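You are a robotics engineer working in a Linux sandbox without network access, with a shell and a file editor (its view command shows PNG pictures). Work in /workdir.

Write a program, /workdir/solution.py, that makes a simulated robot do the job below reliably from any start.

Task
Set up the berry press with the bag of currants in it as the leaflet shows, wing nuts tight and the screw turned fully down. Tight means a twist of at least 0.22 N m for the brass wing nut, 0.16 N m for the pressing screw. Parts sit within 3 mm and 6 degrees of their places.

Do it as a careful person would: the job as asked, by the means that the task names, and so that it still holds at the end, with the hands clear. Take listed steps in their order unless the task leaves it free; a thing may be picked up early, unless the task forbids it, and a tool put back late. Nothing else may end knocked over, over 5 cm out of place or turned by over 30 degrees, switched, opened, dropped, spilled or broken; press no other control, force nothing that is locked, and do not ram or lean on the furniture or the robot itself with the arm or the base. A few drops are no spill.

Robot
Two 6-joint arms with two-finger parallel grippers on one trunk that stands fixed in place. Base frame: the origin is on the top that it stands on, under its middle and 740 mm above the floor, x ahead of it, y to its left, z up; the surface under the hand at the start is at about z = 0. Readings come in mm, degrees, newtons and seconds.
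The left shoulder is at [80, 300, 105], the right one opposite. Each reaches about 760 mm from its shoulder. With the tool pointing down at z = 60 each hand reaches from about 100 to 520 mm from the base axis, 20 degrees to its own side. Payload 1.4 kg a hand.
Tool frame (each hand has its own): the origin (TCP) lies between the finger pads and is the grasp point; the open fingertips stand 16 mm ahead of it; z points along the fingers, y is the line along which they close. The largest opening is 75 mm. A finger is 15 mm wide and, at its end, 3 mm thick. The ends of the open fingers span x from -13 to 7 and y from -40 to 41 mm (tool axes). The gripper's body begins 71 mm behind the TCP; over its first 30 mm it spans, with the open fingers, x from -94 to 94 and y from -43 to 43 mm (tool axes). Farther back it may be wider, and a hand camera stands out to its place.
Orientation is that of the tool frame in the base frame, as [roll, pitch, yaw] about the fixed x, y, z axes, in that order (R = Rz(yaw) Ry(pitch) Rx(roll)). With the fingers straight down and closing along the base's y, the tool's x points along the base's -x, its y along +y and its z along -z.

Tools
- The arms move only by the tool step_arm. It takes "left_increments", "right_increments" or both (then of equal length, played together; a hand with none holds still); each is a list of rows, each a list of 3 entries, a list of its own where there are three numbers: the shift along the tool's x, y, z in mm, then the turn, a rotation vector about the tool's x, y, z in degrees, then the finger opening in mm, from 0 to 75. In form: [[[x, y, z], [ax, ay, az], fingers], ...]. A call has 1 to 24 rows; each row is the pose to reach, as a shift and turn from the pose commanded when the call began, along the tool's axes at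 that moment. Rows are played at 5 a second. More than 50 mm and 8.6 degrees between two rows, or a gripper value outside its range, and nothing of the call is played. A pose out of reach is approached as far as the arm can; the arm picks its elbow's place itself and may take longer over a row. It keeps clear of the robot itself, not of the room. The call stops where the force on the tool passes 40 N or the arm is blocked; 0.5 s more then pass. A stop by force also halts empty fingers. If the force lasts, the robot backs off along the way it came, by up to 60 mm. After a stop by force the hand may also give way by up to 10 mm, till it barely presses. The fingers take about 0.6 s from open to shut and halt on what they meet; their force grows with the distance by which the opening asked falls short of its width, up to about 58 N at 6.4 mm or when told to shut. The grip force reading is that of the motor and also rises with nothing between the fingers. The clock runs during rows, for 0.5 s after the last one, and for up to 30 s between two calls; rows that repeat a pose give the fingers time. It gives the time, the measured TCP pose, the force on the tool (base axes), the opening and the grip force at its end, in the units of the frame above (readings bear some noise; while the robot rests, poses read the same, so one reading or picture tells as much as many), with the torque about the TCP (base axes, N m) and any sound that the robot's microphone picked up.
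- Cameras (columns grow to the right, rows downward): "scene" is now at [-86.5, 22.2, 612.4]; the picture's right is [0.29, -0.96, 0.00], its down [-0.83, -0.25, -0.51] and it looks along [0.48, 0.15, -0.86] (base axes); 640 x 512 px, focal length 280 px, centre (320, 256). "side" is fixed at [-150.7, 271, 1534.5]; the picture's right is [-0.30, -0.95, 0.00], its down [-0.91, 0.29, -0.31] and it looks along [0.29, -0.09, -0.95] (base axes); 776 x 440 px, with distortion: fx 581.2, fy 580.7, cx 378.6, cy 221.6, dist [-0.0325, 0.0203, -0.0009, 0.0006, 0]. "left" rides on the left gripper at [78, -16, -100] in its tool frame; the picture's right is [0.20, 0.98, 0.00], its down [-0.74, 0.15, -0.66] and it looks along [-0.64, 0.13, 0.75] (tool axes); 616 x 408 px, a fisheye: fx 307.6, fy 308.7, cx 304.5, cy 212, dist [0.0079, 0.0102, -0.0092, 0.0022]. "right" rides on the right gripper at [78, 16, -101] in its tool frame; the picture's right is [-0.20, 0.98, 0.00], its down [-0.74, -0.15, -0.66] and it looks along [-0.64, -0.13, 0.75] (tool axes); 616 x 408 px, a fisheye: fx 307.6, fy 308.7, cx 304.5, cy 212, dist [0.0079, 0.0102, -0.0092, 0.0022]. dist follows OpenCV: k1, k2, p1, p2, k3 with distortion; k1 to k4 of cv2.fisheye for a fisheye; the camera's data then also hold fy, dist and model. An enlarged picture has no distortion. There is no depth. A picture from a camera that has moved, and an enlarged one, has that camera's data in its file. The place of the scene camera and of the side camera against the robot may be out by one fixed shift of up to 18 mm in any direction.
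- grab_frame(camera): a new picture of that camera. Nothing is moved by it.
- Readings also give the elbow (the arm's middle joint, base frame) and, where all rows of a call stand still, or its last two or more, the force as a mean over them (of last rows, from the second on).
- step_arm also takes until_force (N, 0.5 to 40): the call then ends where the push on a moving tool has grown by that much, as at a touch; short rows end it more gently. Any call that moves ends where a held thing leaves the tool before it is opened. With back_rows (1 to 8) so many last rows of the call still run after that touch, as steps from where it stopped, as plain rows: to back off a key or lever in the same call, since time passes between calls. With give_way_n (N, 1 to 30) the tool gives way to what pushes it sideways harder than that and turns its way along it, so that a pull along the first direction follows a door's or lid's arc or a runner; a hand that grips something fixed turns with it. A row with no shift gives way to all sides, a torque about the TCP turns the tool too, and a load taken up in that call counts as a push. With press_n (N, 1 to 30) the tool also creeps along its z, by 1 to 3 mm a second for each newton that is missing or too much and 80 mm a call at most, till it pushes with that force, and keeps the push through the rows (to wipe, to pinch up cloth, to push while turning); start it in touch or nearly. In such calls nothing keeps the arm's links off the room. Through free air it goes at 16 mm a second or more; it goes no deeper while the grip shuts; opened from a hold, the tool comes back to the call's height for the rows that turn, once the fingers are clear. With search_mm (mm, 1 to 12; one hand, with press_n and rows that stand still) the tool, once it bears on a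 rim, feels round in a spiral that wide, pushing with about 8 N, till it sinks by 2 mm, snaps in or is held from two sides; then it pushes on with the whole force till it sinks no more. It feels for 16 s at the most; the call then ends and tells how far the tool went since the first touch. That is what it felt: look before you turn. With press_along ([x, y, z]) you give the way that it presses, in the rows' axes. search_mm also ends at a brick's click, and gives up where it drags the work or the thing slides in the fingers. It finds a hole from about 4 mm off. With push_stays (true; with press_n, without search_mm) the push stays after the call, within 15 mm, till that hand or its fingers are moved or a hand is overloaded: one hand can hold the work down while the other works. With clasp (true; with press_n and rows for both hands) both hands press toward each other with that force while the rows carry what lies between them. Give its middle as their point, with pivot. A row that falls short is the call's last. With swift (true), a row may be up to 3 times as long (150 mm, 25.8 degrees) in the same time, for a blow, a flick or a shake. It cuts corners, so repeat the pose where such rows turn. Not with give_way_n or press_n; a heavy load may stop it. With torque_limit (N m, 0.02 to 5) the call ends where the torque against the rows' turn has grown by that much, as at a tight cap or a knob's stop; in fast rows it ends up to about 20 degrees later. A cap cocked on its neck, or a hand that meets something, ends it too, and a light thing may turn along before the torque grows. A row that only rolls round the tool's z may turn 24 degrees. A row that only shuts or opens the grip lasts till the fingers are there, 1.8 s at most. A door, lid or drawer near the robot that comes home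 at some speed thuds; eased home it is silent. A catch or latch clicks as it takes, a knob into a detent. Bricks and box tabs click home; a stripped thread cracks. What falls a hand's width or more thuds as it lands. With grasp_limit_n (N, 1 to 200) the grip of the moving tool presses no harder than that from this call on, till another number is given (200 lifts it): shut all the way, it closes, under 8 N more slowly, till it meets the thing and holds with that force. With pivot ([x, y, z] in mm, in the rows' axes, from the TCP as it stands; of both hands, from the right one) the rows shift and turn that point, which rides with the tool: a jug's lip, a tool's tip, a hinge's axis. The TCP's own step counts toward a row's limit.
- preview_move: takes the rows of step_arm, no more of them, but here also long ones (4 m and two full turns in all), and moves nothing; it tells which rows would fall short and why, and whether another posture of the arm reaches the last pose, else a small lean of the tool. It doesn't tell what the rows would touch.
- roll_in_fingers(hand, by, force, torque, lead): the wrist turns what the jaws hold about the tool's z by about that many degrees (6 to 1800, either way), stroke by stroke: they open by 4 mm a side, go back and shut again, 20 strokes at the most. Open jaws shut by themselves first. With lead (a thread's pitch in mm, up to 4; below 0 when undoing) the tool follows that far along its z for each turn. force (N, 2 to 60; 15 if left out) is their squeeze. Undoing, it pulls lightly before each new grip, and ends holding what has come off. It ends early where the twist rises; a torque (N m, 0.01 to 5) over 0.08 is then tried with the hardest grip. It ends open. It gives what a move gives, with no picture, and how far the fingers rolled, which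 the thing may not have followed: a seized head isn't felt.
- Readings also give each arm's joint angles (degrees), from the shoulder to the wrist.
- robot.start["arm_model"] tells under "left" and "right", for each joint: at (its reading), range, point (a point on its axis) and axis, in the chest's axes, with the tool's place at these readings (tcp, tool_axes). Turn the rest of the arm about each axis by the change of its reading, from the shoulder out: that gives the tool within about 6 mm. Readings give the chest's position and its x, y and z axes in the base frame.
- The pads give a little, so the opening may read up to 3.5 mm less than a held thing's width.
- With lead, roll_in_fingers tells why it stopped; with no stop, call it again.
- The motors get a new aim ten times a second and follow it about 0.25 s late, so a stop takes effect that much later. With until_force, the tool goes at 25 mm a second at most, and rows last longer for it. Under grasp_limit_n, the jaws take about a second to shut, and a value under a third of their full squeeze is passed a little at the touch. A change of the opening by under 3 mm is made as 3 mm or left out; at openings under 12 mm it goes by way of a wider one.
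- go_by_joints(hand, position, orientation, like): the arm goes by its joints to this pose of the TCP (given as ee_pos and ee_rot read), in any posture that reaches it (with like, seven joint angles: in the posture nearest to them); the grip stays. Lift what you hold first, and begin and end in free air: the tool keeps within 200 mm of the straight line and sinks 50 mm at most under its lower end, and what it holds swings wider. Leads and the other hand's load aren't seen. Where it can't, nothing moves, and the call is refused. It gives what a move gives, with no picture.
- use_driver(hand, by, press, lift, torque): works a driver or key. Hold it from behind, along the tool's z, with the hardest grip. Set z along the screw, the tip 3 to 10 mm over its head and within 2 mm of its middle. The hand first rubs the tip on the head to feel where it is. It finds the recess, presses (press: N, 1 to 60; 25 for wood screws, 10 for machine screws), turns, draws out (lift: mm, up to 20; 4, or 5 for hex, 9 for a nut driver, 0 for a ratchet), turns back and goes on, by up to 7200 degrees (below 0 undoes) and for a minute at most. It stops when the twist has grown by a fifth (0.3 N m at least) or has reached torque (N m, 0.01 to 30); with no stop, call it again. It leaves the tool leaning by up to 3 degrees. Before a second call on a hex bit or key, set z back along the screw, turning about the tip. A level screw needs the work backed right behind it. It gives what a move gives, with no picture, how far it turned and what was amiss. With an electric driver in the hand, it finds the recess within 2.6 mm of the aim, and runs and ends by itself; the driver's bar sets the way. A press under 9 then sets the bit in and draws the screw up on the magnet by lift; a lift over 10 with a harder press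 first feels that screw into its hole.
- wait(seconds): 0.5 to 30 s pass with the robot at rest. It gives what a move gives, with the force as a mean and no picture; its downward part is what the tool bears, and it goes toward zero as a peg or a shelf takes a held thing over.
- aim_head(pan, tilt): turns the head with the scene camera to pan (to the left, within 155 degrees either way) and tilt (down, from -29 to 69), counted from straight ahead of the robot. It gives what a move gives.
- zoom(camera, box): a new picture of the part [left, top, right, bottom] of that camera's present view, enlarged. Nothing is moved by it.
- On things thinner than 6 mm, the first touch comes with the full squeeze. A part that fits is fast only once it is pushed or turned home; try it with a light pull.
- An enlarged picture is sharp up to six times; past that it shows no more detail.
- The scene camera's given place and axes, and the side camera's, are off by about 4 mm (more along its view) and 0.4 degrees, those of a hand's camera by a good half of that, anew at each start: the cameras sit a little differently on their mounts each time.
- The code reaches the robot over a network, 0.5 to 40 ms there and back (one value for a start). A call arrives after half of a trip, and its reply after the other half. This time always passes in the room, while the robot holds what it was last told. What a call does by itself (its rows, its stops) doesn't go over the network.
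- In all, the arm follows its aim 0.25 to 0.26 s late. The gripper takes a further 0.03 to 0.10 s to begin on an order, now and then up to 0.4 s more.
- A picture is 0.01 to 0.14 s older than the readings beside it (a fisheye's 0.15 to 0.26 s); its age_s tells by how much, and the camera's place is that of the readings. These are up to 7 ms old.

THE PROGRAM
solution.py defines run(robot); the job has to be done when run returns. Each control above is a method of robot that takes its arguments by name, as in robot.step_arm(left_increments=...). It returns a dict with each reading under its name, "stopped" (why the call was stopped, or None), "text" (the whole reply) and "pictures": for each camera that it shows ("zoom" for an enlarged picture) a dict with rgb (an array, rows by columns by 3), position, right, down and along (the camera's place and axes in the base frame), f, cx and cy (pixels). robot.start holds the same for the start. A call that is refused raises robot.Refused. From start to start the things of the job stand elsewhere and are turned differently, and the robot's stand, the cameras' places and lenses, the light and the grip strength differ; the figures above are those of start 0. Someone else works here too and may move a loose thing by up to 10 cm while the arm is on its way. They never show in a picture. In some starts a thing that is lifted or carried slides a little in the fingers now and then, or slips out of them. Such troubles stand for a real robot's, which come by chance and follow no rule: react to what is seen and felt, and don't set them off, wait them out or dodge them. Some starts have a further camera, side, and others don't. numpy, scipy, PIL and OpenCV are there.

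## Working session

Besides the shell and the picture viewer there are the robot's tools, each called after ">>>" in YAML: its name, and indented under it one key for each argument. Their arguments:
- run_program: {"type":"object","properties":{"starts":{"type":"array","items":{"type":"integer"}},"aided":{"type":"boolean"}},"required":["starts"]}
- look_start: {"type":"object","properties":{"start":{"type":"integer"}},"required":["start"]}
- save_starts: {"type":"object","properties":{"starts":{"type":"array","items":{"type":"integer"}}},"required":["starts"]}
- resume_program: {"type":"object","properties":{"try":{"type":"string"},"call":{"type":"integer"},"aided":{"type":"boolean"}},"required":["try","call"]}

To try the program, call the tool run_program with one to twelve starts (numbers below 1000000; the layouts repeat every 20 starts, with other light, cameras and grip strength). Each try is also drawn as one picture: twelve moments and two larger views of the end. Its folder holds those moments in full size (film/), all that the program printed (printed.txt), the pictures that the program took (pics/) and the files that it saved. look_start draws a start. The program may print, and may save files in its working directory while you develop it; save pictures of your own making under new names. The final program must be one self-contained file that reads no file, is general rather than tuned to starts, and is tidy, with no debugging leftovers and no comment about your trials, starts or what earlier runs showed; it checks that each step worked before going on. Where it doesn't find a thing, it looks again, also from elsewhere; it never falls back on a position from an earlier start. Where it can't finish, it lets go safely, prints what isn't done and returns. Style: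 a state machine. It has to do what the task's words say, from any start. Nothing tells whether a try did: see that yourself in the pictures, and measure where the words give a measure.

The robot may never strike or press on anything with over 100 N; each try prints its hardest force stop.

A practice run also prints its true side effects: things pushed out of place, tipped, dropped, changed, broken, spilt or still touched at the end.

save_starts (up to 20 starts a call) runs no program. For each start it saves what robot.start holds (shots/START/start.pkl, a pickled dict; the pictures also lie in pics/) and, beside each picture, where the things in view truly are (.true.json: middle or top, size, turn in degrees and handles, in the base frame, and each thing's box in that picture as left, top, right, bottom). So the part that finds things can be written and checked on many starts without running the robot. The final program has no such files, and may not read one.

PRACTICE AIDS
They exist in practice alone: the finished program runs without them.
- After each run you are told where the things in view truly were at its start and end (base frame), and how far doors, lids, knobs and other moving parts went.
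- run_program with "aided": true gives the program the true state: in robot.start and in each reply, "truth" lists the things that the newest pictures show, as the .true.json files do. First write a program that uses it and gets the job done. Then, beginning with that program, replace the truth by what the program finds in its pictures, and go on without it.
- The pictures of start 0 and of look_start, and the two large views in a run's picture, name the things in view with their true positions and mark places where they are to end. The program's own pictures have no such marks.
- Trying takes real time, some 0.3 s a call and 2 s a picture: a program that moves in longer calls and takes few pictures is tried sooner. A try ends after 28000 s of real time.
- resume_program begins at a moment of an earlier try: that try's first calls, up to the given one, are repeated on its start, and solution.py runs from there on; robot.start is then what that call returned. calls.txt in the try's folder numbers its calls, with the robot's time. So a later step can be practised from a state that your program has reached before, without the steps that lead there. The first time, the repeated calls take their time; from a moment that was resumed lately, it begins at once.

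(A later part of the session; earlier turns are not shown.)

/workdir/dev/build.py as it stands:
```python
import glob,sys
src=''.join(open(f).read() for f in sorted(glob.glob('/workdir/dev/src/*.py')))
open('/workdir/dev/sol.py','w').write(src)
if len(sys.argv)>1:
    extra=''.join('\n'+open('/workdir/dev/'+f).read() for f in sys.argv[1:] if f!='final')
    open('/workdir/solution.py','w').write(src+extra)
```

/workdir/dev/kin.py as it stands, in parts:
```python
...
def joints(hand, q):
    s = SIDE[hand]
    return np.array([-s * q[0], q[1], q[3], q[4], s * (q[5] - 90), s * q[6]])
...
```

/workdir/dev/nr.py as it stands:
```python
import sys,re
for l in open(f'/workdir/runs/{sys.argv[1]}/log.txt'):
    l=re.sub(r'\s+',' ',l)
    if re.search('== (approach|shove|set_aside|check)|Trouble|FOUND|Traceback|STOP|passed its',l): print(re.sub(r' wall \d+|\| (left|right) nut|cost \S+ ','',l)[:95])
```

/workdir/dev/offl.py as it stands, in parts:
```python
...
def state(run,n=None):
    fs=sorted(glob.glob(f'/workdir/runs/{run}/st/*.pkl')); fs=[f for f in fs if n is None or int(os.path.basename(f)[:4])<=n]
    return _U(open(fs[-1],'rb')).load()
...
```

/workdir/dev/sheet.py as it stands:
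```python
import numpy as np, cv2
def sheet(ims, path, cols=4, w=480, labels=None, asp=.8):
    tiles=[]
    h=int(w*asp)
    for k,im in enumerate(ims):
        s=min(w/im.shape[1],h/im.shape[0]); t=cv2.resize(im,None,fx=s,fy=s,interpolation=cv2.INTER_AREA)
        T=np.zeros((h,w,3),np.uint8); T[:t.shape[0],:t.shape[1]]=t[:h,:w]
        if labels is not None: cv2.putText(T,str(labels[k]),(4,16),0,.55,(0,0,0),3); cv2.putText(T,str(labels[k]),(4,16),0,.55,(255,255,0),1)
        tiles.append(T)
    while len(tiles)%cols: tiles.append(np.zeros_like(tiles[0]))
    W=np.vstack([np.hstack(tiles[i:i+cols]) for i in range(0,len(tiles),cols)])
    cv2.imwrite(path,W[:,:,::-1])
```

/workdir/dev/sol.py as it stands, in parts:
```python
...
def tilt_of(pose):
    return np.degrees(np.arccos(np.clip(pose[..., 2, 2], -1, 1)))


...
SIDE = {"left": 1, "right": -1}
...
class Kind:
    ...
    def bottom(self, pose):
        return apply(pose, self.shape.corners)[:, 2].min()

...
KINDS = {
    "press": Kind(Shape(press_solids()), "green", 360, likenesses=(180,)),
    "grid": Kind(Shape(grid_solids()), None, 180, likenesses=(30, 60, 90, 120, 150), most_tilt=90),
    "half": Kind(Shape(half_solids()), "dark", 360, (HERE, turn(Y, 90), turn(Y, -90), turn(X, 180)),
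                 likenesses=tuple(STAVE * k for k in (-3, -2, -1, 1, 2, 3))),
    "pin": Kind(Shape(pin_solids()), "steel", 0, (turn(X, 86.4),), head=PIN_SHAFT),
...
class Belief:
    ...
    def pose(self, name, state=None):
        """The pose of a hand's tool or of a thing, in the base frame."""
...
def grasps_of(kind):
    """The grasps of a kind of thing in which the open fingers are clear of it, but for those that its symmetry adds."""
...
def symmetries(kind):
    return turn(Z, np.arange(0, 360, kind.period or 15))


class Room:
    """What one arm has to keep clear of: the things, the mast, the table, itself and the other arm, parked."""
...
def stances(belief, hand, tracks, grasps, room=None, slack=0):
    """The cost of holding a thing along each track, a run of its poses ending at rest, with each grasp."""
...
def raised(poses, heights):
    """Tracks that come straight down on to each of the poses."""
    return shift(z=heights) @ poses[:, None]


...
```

>>> resume_program:
  try: "056_start119"
  call: 374

```text
start 119: the program ran to its end; ended at 1279 s after 516 calls; force stops 0; side effects: none; picture: runs/063_start119/film.png
truly, at the start (base frame, mm): wooden drain grid middle [351.0, 345.0, 8.0], turned 18.0 degrees; stave basket half middle [325.0, 136.0, 45.0], turned 58.0 degrees; stave basket half middle [148.0, 74.0, 45.0], turned 178.0 degrees; brass-headed pin middle [309.0, -334.0, 47.0], turned -103.0 degrees; brass-headed pin middle [296.0, -389.0, 47.0], turned -103.0 degrees; tied bag of currants middle [501.0, 163.0, 37.0], turned -133.0 degrees; green pressing disc middle [151.0, -83.0, 14.0], turned 81.0 degrees; green yoke middle [441.0, -364.0, 9.0], turned -87.0 degrees; brass wing nut middle [555.0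, -18.0, 11.0], turned 43.0 degrees; brass wing nut middle [223.0, -253.0, 11.0], turned -149.0 degrees; pressing screw middle [511.0, -159.0, 10.0], turned -36.0 degrees; pin holder middle [340.0, -370.0, 20.0], turned -103.0 degrees; must basin middle [690.0, 430.0, 43.0], turned -90.0 degrees; berry press leaflet middle [704.0, -66.0, 133.0], turned -90.0 degrees
truly, at the end (base frame, mm): wooden drain grid middle [350.0, -50.0, 38.0], turned -90.0 degrees; stave basket half middle [350.0, -76.0, 81.0], turned 91.0 degrees; stave basket half middle [350.0, -24.0, 81.0], turned -89.0 degrees; brass-headed pin middle [422.0, -48.0, 94.0], turned -59.0 degrees; brass-headed pin middle [278.0, -51.0, 94.0], turned -47.0 degrees; tied bag of currants middle [349.0, -49.0, 83.0], turned -161.0 degrees; green pressing disc middle [351.0, -50.0, 112.0], turned 49.0 degrees; green yoke middle [349.0, -50.0, 153.0], turned -90.0 degrees; brass wing nut middle [350.0, -150.0, 180.0], turned -150.0 degrees; brass wing nut middle [350.0, 50.0, 180.0], turned -120.0 degrees; pressing screw middle [511.0, -159.0, 10.0], turned -36.0 degrees; pin holder middle [340.0, -370.0, 20.0], turned -103.0 degrees; berry press leaflet middle [704.0, -66.0, 133.0], turned -90.0 degrees
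left nut: the right arm was stopped: forced: held thing left
left nut: the left arm was stopped: forced: held thing left
left nut: the right arm was stopped: forced: held thing left
right nut: the right arm was stopped: forced: held thing left
right nut: the right arm was stopped: forced: held thing left
right nut: the right arm was stopped: forced: held thing left
done 10 {'left nut': 3, 'right nut': 3} {'right half': 2, 'yoke': 1} sim 1279 wall 829 calls 890 rss 234
```

```bash
cd /workdir/dev && python3 nr.py 063_start119
```

```text
[374 445] == approach  nut 2 right lean 32 w21 final True 
[389 463] !! Trouble the right arm was stopped: forced: held thing left 
[417 532] discover l nut 2 450.0 180.0 0.0 FOUND 575.6 217.1 20.1 tilt 90 1s 
[423 544] == approach  nut 1 left lean 32 w43 final True 
[440 563] !! Trouble the left arm was stopped: forced: held thing left 
[446 580] discover r nut 1 279.8 -113.7 0.0 FOUND 269.7 -172.5 11.0 tilt 0 1s 
[452 592] == approach  nut 1 right lean 32 w21 final True 
[463 608] !! Trouble the right arm was stopped: forced: held thing left 
[467 612] discover r nut 1 320.6 -76.9 0.0 FOUND 260.2 -193.1 11.0 tilt 0 1s 
[474 627] == approach  nut 1 right lean 32 w21 final True 
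[495 651] == check  nut 1 
[498 661] == approach  nut 2 left lean 8 w39.16006722274682 final False 
[524 696] discover s nut 2 219.5 201.8 0.0 FOUND 220.9 221.5 10.5 tilt 90 1s 
[531 709] == approach  nut 2 left lean -16 w38.66678298799293 final False 
[552 737] discover l nut 2 382.0 147.6 0.0 FOUND 394.5 137.1 8.8 tilt 130 1s 
[559 750] == approach  nut 2 left lean -16 w39.16006722274682 final False 
[578 779] discover l nut 2 318.2 152.3 0.0 FOUND 322.0 138.2 8.8 tilt 130 1s 
[585 791] == approach  nut 2 left lean 8 w38.666782987992946 final False 
[607 821] discover s nut 2 120.5 150.4 0.0 FOUND 118.4 130.1 10.5 tilt 90 1s 
[615 837] == approach  nut 2 left lean 0 w12 final False 
[640 877] discover r nut 2 119.2 -47.8 0.0 FOUND 122.7 -37.3 11.0 tilt 0 1s 
[647 891] == approach  nut 2 right lean 24 w21 final True 
[658 907] !! Trouble the right arm was stopped: forced: held thing left 
[662 914] discover r nut 2 167.3 -52.7 0.0 FOUND 137.9 -7.4 8.8 tilt 130 1s 
[670 935] == approach  nut 2 left lean 0 w12 final False 
[693 962] discover l nut 2 218.2 100.9 0.0 FOUND 206.8 112.0 26.6 tilt 86 1s 
[698 972] discover l nut 2 214.7 106.5 0.0 FOUND 215.0 97.4 5.3 tilt 98 1s 
[706 989] == approach  nut 2 left lean 0 w12 final False 
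[725 1012] discover l nut 2 274.3 198.3 0.0 FOUND 270.9 196.6 2.5 tilt 87 1s 
[732 1026] == approach  nut 2 left lean 0 w12 final False 
[752 1052] discover l nut 2 369.6 149.0 0.0 FOUND 357.6 158.4 11.0 tilt 0 1s 
[761 1074] == approach  nut 2 right lean 24 w21 final True 
[773 1093] !! Trouble the right arm was stopped: forced: held thing left 
[779 1109] discover l nut 2 391.1 110.6 0.0 FOUND 398.2 197.3 15.2 tilt 89 1s 
[785 1121] == approach  nut 2 left lean 0 w12 final False 
[810 1158] discover s nut 2 169.0 -147.6 0.0 FOUND 168.3 -142.2 11.0 tilt 0 1s 
[818 1176] == approach  nut 2 right lean 24 w21 final True 
[829 1189] !! Trouble the right arm was stopped: forced: held thing left 
[835 1199] discover r nut 2 350.2 -150.6 0.0 FOUND 322.2 -288.3 8.8 tilt 130 1s 
[842 1214] == approach  nut 2 right lean 0 w12 final False 
[863 1244] discover r nut 2 170.1 -51.7 0.0 FOUND 171.6 -60.8 11.0 tilt 0 1s 
[870 1258] == approach  nut 2 right lean 24 w21 final True 
[889 1279] == check  nut 2 
```

```bash
cd /workdir/dev && for r in "620 634" "676 690" "710 722" "736 750"; do W=200 ./lg 063_start119 $r | grep -E "see . nut|>" | tail -9 | cut -c1-135; echo; done; grep -E "see . nut.*on left" ../runs/063_start119/log.txt | awk '{n=substr($1,2)+0} n>620&&n<750' | sed 's/.*| on/on/' 
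```

```text
[626 848] >l 3r 0.0 0.0 0.0 g0 grasp_limit_n=60 @ 108.8 103.5 33.5 F 0.0 -0.1 -0.3 M 0.00 0.00 0.01 gap 11.4 60.1 
[627 849] >l 4r -5.7 1.1 -24.3 g0 @ 108.9 103.7 58.3 F 1.3 -0.9 -1.3 M -0.03 -0.01 -0.01 gap 11.4 60.5 
[628 849] see l nut 2 OK q0.65 v0.37 inn -0.6 2.5 -0.9 0.6 1.7 -4.4 | at 126.3 120.6 35.2
[629 854] >l 22r -109.0 98.5 22.6 | 25.9 -46.6 -110.7 g0 @ 112.6 -42.9 65.3 F 2.0 -1.7 -0.9 M 0.03 0.03 -0.01 gap 11.4 59.8 
[630 854] see l nut 2 OK q0.63 v0.41 inn -1.2 2.5 0.2 1.9 0.4 7.8 | at 118.6 -40.0 32.1
[631 856] >l 7r -1.3 21.4 13.7 g0 until_force=16 @ 113.2 -44.0 40.2 F 0.3 1.1 2.3 M 0.06 0.02 0.03 gap 11.4 60.3 
[632 856] see l nut 2 OK q0.65 v0.42 inn -0.3 1.0 -0.2 2.9 0.7 1.0 | at 119.4 -40.3 7.5
[633 857] >l 1r 0.0 0.0 -0.0 g24 @ 112.3 -44.7 40.7 F 1.0 2.0 0.6 M 0.13 0.00 0.00 gap 24.3 0.0 
[634 859] >l 5r -1.2 -2.6 -39.2 | -0.1 -0.5 0.5 g24 @ 123.8 -14.8 62.9 F -0.2 -1.5 -2.3 M -0.01 0.01 0.06 gap 24.3 0.1 

[682 950] >l 3r 0.0 0.0 0.0 g0 grasp_limit_n=60 @ 128.7 -16.0 41.1 F 1.7 -0.8 0.3 M -0.09 0.02 -0.03 gap 11.4 59.9 
[683 951] >l 4r -6.8 -16.8 -17.2 g0 @ 128.9 -14.3 64.9 F 0.8 0.0 -1.4 M -0.07 0.02 -0.04 gap 11.4 60.1 
[684 951] see l nut 2 OK q0.75 v0.43 inn 1.9 0.1 -1.4 -0.8 -5.7 3.5 | at 127.7 -13.7 40.5
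[685 953] >l 7r -15.1 96.2 -81.7 | -33.1 3.2 24.1 g0 @ 208.9 83.0 62.0 F 0.7 -2.1 -1.5 M -0.03 -0.04 0.03 gap 11.4 60.0 
[686 953] see l nut 2 OK q0.59 v0.45 inn 0.8 1.1 -0.0 -1.1 0.8 0.7 | at 208.7 94.3 37.0
[687 955] >l 7r 10.0 1.1 24.5 g0 until_force=16 @ 209.0 83.4 36.3 F 1.0 -0.8 5.9 M 0.05 0.08 0.02 gap 11.4 60.2 
[688 955] see l nut 2 OK q0.63 v0.46 inn -0.6 -0.5 -0.2 -0.1 0.7 -0.7 | at 209.2 94.8 11.1
[689 956] >l 1r 0.0 0.0 -0.0 g24 @ 208.5 83.8 35.4 F 1.0 -1.1 1.5 M 0.02 0.02 0.01 gap 24.3 0.1 
[690 958] >l 5r -2.0 -1.3 -40.5 | -0.1 -0.1 -0.2 g24 @ 201.8 94.3 72.6 F -1.1 0.0 -2.6 M -0.03 -0.01 0.05 gap 24.3 0.0 

[714 1000] >l 4r -9.4 -2.4 -23.0 g0 @ 207.3 85.7 58.3 F 0.7 0.5 -1.3 M -0.03 -0.03 -0.03 gap 11.4 60.3 
[715 1000] see l nut 2 OK q0.69 v0.34 inn 0.0 1.4 -1.0 2.2 -0.6 0.6 | at 208.6 93.0 33.9
[716 1002] >l 6r 46.5 104.0 -25.2 | -9.7 17.6 -24.5 g0 @ 267.1 185.0 54.9 F -3.3 1.3 -1.0 M -0.03 -0.04 -0.02 gap 11.4 60.2 
[717 1002] see l nut 2 OK q0.73 v0.36 inn 1.2 1.8 -0.5 1.8 0.0 2.3 | at 263.8 190.1 37.5
[718 1004] >l 7r 1.4 0.7 26.8 g0 until_force=16 @ 267.4 185.1 29.7 F 0.2 -0.2 1.4 M -0.03 0.05 -0.02 gap 11.4 59.9 
[719 1004] see l nut 2 OK q0.72 v0.34 inn -4.8 -6.2 0.9 -1.4 -0.8 -6.0 | at 267.9 189.0 7.1
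[720 1005] >l 2r -0.3 -0.1 -2.2 | 0.0 -0.1 0.0 g0 @ 268.0 185.0 30.5 F -1.9 1.1 -1.1 M -0.04 0.00 0.01 gap 11.4 60.4 
[721 1006] >l 1r 0.0 -0.0 0.0 g24 @ 268.1 185.0 30.5 F 0.9 -0.8 1.0 M -0.01 0.02 -0.04 gap 24.3 0.1 
[722 1007] >l 5r -3.7 -0.6 -40.7 | -0.1 -0.0 -0.1 g24 @ 269.0 184.5 70.5 F 0.6 -0.4 -2.3 M 0.00 -0.01 -0.02 gap 24.3 0.0 

[742 1038] >l 4r -4.9 -0.5 -24.5 g0 @ 264.6 184.7 51.8 F 0.2 0.4 -1.2 M -0.04 0.03 -0.02 gap 11.4 60.2 
[743 1038] see l nut 2 OK q0.64 v0.35 inn -2.4 -1.5 0.7 -1.3 -2.0 -2.4 | at 264.4 189.1 30.9
[744 1041] >l 14r -92.1 10.3 9.3 | -42.9 -23.3 77.9 g0 @ 347.2 144.3 60.6 F 1.2 -0.5 1.5 M 0.04 0.08 0.04 gap 11.4 60.3 
[745 1041] see l nut 2 OK q0.64 v0.35 inn -0.4 -1.7 0.7 -4.0 -1.3 -8.1 | at 363.6 153.2 30.7
[746 1043] >l 6r -2.3 -19.8 13.8 g0 until_force=16 @ 347.1 143.4 36.9 F -0.9 1.4 2.1 M 0.05 0.05 -0.03 gap 11.4 60.7 
[747 1043] see l nut 2 OK q0.59 v0.35 inn -0.3 -0.6 0.7 -2.0 -0.0 -3.5 | at 363.8 152.4 7.5
[748 1044] >l 1r 0.0 0.0 0.0 g24 @ 347.3 143.9 36.7 F 0.2 1.4 2.2 M 0.07 0.09 -0.04 gap 24.3 0.0 
[749 1046] >l 5r -3.3 1.2 -40.0 | 0.5 -0.2 -0.2 g24 @ 316.2 148.2 61.2 F 1.3 0.4 -4.2 M -0.05 -0.06 -0.05 gap 24.3 0.1 
[750 1051] >l 23r 26.9 86.0 -104.1 | 35.8 28.9 -86.7 g24 @ 288.5 176.1 193.5 F -1.3 0.5 -1.2 M -0.03 -0.04 -0.01 gap 24.3 0.1 

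on left -0.8 0.5 0.5 -0.2 2.6 0.9 | at 126.3 120.6 35.2
on left -2.5 0.4 2.2 0.0 -3.6 1.1 | at 118.6 -40.0 32.1
on left -2.9 0.5 2.7 0.4 -4.2 1.4 | at 119.4 -40.3 7.5
on left -2.8 -1.0 1.3 -0.1 3.6 -5.0 | at 127.7 -13.7 40.5
on left -2.9 -1.0 2.1 0.5 4.2 -4.8 | at 208.7 94.3 37.0
on left -2.7 -1.2 1.7 0.6 3.6 -4.5 | at 209.2 94.8 11.1
on left 0.6 -0.4 1.3 -0.3 -1.9 -0.1 | at 208.6 93.0 33.9
on left 0.1 -0.4 2.0 -0.7 -1.0 -0.0 | at 263.8 190.1 37.5
on left 4.1 0.1 -3.2 0.0 -5.8 -0.7 | at 267.9 189.0 7.1
on left 1.6 0.3 0.7 0.7 0.1 -1.4 | at 264.4 189.1 30.9
on left 1.7 0.5 0.2 1.4 -4.6 -1.9 | at 363.6 153.2 30.7
on left 1.7 0.7 0.3 1.6 -5.8 -1.9 | at 363.8 152.4 7.5
```

```bash
cd /workdir/dev && export OMP_NUM_THREADS=1 && cat > tn2.py <<'E'
from offl import *
for call in (498,531,559,585,706):
    j=state('063_start119',call); b=j.belief; name='nut 2'; k=KINDS['nut']; G=grasps_of('nut'); P=b.pose(name)
    F=[g for g in G if g.width==12]
    pk={h:stances(b,h,raised(P@symmetries(k),[25,0]),F,Room(b,h,[name])).min(0) for h in SIDE}
    free={h:stances(b,h,raised(P@symmetries(k),[25,0]),F).min(0) for h in SIDE}
    print(call,P[:3,3].round(),'tilt',round(tilt_of(P)),'roll',round(np.degrees(np.arcsin(P[2,0]))),'bottom',round(k.bottom(P),1),'seat',round(tilt_of(j.move.seat)),'cost',round(float(j.move.cost),1),'pick',[round(float(pk[h].min()),1) for h in SIDE],'free',[round(float(free[h].min()),1) for h in SIDE])
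E
python3 tn2.py
```

```text
498 [578. 211.  14.] tilt 91 roll 23 bottom 3.1 seat 90 cost 13.5 pick [inf, inf] free [inf, inf]
531 [212. 214.  11.] tilt 90 roll -20 bottom 0.0 seat 90 cost 13.5 pick [inf, inf] free [0.0, inf]
559 [387. 133.  16.] tilt 130 roll 0 bottom 0.0 seat 90 cost 13.5 pick [inf, inf] free [inf, inf]
585 [322. 147.  16.] tilt 130 roll 0 bottom 0.0 seat 90 cost 13.4 pick [inf, inf] free [3.1, 0.2]
706 [207.  94.   9.] tilt 96 roll -16 bottom -2.4 seat 90 cost 9.6 pick [0.3, inf] free [0.0, inf]
```

```bash
cd /workdir/dev && ./cf call=399 noturn=1 stop=10 maxtr=10 redrop=3 'drops={"nut":1}' 'droprows=[8,20]' && python3 build.py x_dev.py
```

```text
(no output)
```

>>> resume_program:
  try: "056_start122"
  call: 399

```text
start 122: the program ran to its end; ended at 1353 s after 513 calls; force stops 0; side effects: none; picture: runs/064_start122/film.png
truly, at the start (base frame, mm): wooden drain grid middle [334.0, 645.0, 8.0], turned 158.0 degrees; stave basket half middle [243.0, 478.0, 45.0], turned 40.0 degrees; stave basket half middle [166.0, 630.0, 45.0], turned 80.0 degrees; brass-headed pin middle [240.0, -79.0, 47.0], turned -97.0 degrees; brass-headed pin middle [233.0, -134.0, 47.0], turned -97.0 degrees; tied bag of currants middle [518.0, 316.0, 37.0], turned -81.0 degrees; green pressing disc middle [288.0, 42.0, 14.0], turned -19.0 degrees; green yoke middle [418.0, -200.0, 9.0], turned -99.0 degrees; brass wing nut middle [558.0, 195.0, 11.0], turned 147.0 degrees; brass wing nut middle [554.0, -49.0, 11.0], turned -153.0 degrees; pressing screw middle [238.0, -254.0, 10.0], turned 8.0 degrees; pin holder middle [275.0, -111.0, 20.0], turned -97.0 degrees; berry press leaflet middle [716.0, 249.0, 133.0], turned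 -90.0 degrees
truly, at the end (base frame, mm): wooden drain grid middle [350.0, 251.0, 38.0], turned 90.0 degrees; stave basket half middle [351.0, 276.0, 81.0], turned -90.0 degrees; stave basket half middle [351.0, 224.0, 81.0], turned 90.0 degrees; brass-headed pin middle [279.0, 250.0, 94.0], turned -47.0 degrees; brass-headed pin middle [423.0, 250.0, 94.0], turned -30.0 degrees; tied bag of currants middle [350.0, 250.0, 83.0], turned -68.0 degrees; green pressing disc middle [350.0, 249.0, 112.0], turned 12.0 degrees; green yoke middle [350.0, 251.0, 153.0], turned -90.0 degrees; brass wing nut middle [350.0, 150.0, 180.0], turned 151.0 degrees; brass wing nut middle [350.0, 350.0, 180.0], turned 15.0 degrees; pressing screw middle [238.0, -254.0, 10.0], turned 8.0 degrees; pin holder middle [275.0, -111.0, 20.0], turned -97.0 degrees; berry press leaflet middle [716.0, 249.0, 133.0], turned -90.0 degrees
left nut: the left arm was stopped: forced: held thing left
left nut: the left arm was stopped: forced: held thing left
left nut: the left arm was stopped: forced: held thing left
right nut: the nut has slipped out of the fingers
right nut: the left arm was stopped: stopped in row 3 (left hand): the arm was blocked; the commanded pose is now the measured one
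right nut: the left arm was stopped: forced: held thing left
right nut: the left arm was stopped: forced: held thing left
right nut: the left arm was stopped: forced: held thing left
done 10 {'front pin': 1, 'left nut': 3, 'right nut': 5} {'right half': 1, 'left half': 1} sim 1353 wall 857 calls 912 rss 222
```

```bash
cd /workdir/dev && python3 nr.py 064_start122 | sed 's/the \(left\|right\) arm was stopped: //; s/== approach  //; s/discover . nut . [-0-9. ]*FOUND/FOUND/' | cut -c1-80
```

```text
[399 524] nut 1 left lean 24 w21 final True 
[416 542] !! Trouble forced: held thing left 
[420 547] FOUND 591.7 262.0 10.5 tilt 90 1s 
[426 560] nut 2 left lean 48 w21 final True 
[437 577] !! Trouble forced: held thing left 
[441 584] FOUND 486.1 138.5 21.2 tilt 126 1s 
[447 598] nut 2 left lean 32 w39.16006722274682 final False 
[469 632] FOUND 170.6 108.3 10.5 tilt 90 1s 
[475 647] nut 2 left lean 0 w12 final False 
[499 678] FOUND 211.2 8.4 11.0 tilt 0 1s 
[506 693] nut 2 left lean 24 w21 final True 
[517 710] !! Trouble forced: held thing left 
[521 715] FOUND 281.9 63.0 10.5 tilt 90 1s 
[527 728] nut 2 left lean 0 w12 final False 
[545 752] FOUND 125.4 60.4 11.0 tilt 0 1s 
[552 768] nut 2 left lean 24 w21 final True 
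[571 792] == check  nut 2 
[572 792] == shove  nut 1 
[581 817] FOUND 520.8 178.4 10.5 tilt 90 1s 
[587 830] nut 1 left lean 32 w32.007931458486404 final False 
[601 844] !! Trouble the nut has slipped out of the fingers 
[605 850] FOUND 515.8 175.3 10.5 tilt 90 1s 
[611 862] nut 1 left lean 0 w12 final False 
[636 896] FOUND 217.8 151.7 12.3 tilt 90 1s 
[643 912] nut 1 left lean 0 w12 final False 
[661 932] !! Trouble stopped in row 3 (left hand): the arm was blocke
[669 952] FOUND 173.4 26.3 9.6 tilt 131 1s 
[677 973] nut 1 right lean 0 w12 final False 
[698 1010] FOUND 211.6 142.3 11.0 tilt 0 1s 
[704 1026] nut 1 left lean 24 w21 final True 
[715 1040] !! Trouble forced: held thing left 
[721 1049] FOUND 502.8 34.9 15.9 tilt 132 1s 
[727 1062] FOUND 507.2 28.6 10.5 tilt 90 1s 
[734 1082] nut 1 right lean 0 w12 final False 
[759 1127] FOUND 310.5 49.4 11.0 tilt 0 1s 
[765 1140] nut 1 left lean 24 w21 final True 
[782 1159] !! Trouble forced: held thing left 
[788 1169] FOUND 309.0 91.3 17.9 tilt 128 1s 
[795 1189] nut 1 right lean 0 w12 final False 
[821 1232] FOUND 310.5 49.4 11.0 tilt 0 1s 
[827 1246] nut 1 left lean 24 w21 final True 
[840 1262] !! Trouble forced: held thing left 
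[846 1271] FOUND 443.6 156.5 14.7 tilt 66 1s 
[852 1278] FOUND 451.3 161.1 10.5 tilt 90 1s 
[858 1285] nut 1 left lean 0 w12 final False 
[883 1315] FOUND 259.0 55.1 11.0 tilt 0 1s 
[890 1330] nut 1 left lean 24 w21 final True 
[911 1353] == check  nut 1 
```

```bash
cd /workdir/dev && W=190 ./lg 064_start122 652 664 | grep -E "see . nut|>|==" | cut -c1-150; python3 - <<'E'
from offl import *
for c in (657,659,661):
    j=state('064_start122',c); b=j.belief; print(c,b.joints['left'].round(),j.move.seat[:3,3].round(),round(tilt_of(j.move.seat)),'tool z',b.pose('left')[:3,2].round(2),'x',b.pose('left')[:3,0].round(2),b.pose('left')[:3,3].round())
E
ls ../runs/064_start122/ov | awk -F_ '$1>=655 && $1<=662' | tr '\n' ' '
```

```text
[652 922] >l 3r -0.0 0.0 0.0 g0 grasp_limit_n=60 @ 226.3 151.8 27.8 F -0.7 0.0 0.2 M 0.04 -0.03 0.04 gap 11.2 60.2 
[653 923] >l 4r 2.0 0.0 -24.9 g0 @ 227.5 151.1 51.5 F 0.6 0.4 -1.9 M 0.00 -0.05 -0.01 gap 11.2 59.3 
[654 923] see l nut 1 OK q0.62 v0.36 inn 4.0 -2.8 -0.6 1.5 1.2 3.5 | at 229.5 155.7 33.0
[654 923] == carry | right nut nut 1 wall 428
[655 927] >l 13r -54.7 -86.6 1.8 | 48.0 -31.0 -33.6 g0 @ 172.7 65.9 45.5 F -2.2 0.1 0.7 M 0.02 -0.04 0.02 gap 11.2 59.8 
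[656 927] see l nut 1 OK q0.69 v0.34 inn -1.9 1.4 -0.7 -0.7 2.6 -2.2 | at 171.1 58.6 31.2
[656 927] == set_down | right nut nut 1 wall 435
[657 928] >l 6r 3.7 19.2 15.1 g0 until_force=16 @ 185.6 55.9 29.0 F -11.0 -0.8 8.9 M -0.25 -0.48 0.03 gap 11.2 60.3 the left forearm leant on somethin
[658 928] see l nut 1 OK q0.67 v0.34 inn -2.9 2.0 -0.7 0.1 2.3 -1.8 | at 184.4 49.3 15.1
[658 928] == release | right nut nut 1 wall 440
[659 930] >l 4r -16.0 -7.2 -0.4 | 1.2 -3.4 4.2 g0 @ 189.0 53.1 31.5 F -2.0 -2.2 1.9 M -0.07 -0.14 0.03 gap 11.2 60.0 the left forearm leant on somethi
[660 931] >l 1r 0.0 0.0 0.0 g24 @ 188.4 52.8 31.9 F -2.1 0.0 -0.1 M -0.14 -0.16 0.00 gap 24.1 0.1 
[661 932] >l 5r -3.7 -0.6 -39.7 | 0.2 -0.5 1.3 g24 @ 189.4 55.7 35.4 F -0.4 -1.5 0.3 M -0.03 -0.05 0.01 gap 24.1 0.0 STOP 3 (left hand): the arm was b
[661 932] == recover | right nut nut 1 wall 445
[662 933] >l 1r 0.0 -0.0 0.0 g44 @ 188.8 55.5 35.1 F -3.3 0.7 -0.2 M -0.04 -0.03 0.02 gap 44.2 0.1 the left forearm leant on something, up to 8 N
[663 934] >l 4r -4.1 -11.7 -8.5 g44 @ 188.4 55.7 50.2 F 0.3 -0.3 -1.2 M -0.05 -0.04 -0.05 gap 44.2 0.1 the left forearm leant on something, up to 9 N
[664 940] >l 24r -6.4 184.1 -595.8 | -75.2 -75.9 -31.8 g44 @ 359.8 621.6 246.8 F -2.1 -3.8 -3.3 M 0.06 -0.04 0.04 gap 44.2 0.0 
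657 [-33.  -7. 146.  19. -49.  18.] [173.  56.   6.] 38 tool z [-0.21 -0.77 -0.61] x [-0.92  0.36 -0.13] [172.  70.  47.]
659 [-34.  -3. 148.   6. -49.  18.] [173.  56.   6.] 38 tool z [-0.17 -0.8  -0.58] x [-0.91  0.35 -0.22] [185.  60.  30.]
661 [-33.  -4. 148.   7. -49.  17.] [173.  56.   6.] 38 tool z [-0.16 -0.81 -0.56] x [-0.9   0.35 -0.25] [188.  60.  36.]
0656_nut1_ok.jpg 0658_nut1_ok.jpg 
```

```bash
cd /workdir/dev && ls && wc -l src/* && ls ../runs | tail -8
```

```text
build.py
c1.py
c10.py
c11.py
c2.py
c3.py
c4.py
c5.py
c6.py
c7.py
c8.py
c9.py
calcore.py
calposes.pkl
calshapes.py
cf
cfg.json
ck.py
col.pkl
cr.py
crop.py
e1.py
e70.py
e71.py
e72.py
e73.py
e74.py
ed.py
ed1.py
ed2.py
ed3.py
ed4.py
ed5.py
ed6.py
ed7.py
f1.py
f2.py
f3.py
fin.py
fstat.py
hc.py
k0.py
k1.py
kin.py
lg
ng.py
nr.py
o1.txt
o2.txt
offl.py
offl2.py
old_helpers.py
ov.py
p_bag.json
p_base.json
p_disc.json
p_grid.json
p_half.json
p_holder.json
p_nut.json
p_pin.json
p_screw.json
p_yoke.json
qstat.py
sc.py
sheet.py
sol.py
sol_old.py
sol_prev.py
sp.py
src
src_bak1
src_bak10
src_bak11
src_bak12
src_bak13
src_bak14
src_bak2
src_bak3
src_bak4
src_bak5
src_bak6
src_bak7
src_bak8
src_bak9
sstat.py
sub.py
sw.py
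t1.py
t10.py
t11.py
t12.py
t13.py
t14.py
t15.py
t16.py
t17.py
t18.py
t2.py
t20.py
t21.py
t22.py
t3.py
t30.py
t31.py
t32.py
t33.py
t34.py
t35.py
t4.py
t40.py
t41.py
t42.py
t43.py
t44.py
t45.py
t46.py
t47.py
t48.py
t49.py
t5.py
t50.py
t51.py
t52.py
t53.py
t54.py
t5a.txt
t5a0.txt
t5b.txt
t5b0.txt
t6.py
t60.py
t61.py
t62.py
t63.py
t64.py
t65.py
t66.py
t67.py
t68.py
t69.py
t7.py
t70.py
t8.py
t9.py
tn.py
tn2.py
topv.py
tr
unused.py
x_body.py
x_collect.py
x_dev.py
x_exp.py
x_fric.py
   185 src/a_geometry.py
   247 src/b_shapes.py
   331 src/c_vision.py
   179 src/d_belief.py
   531 src/e_planner.py
   155 src/f_rig.py
   313 src/g_eyes.py
    77 src/h_places.py
   747 src/i_job.py
  2765 total
060_start139
060_start140
060_start141
060_start142
061_start121
062_start121
063_start119
064_start122
```

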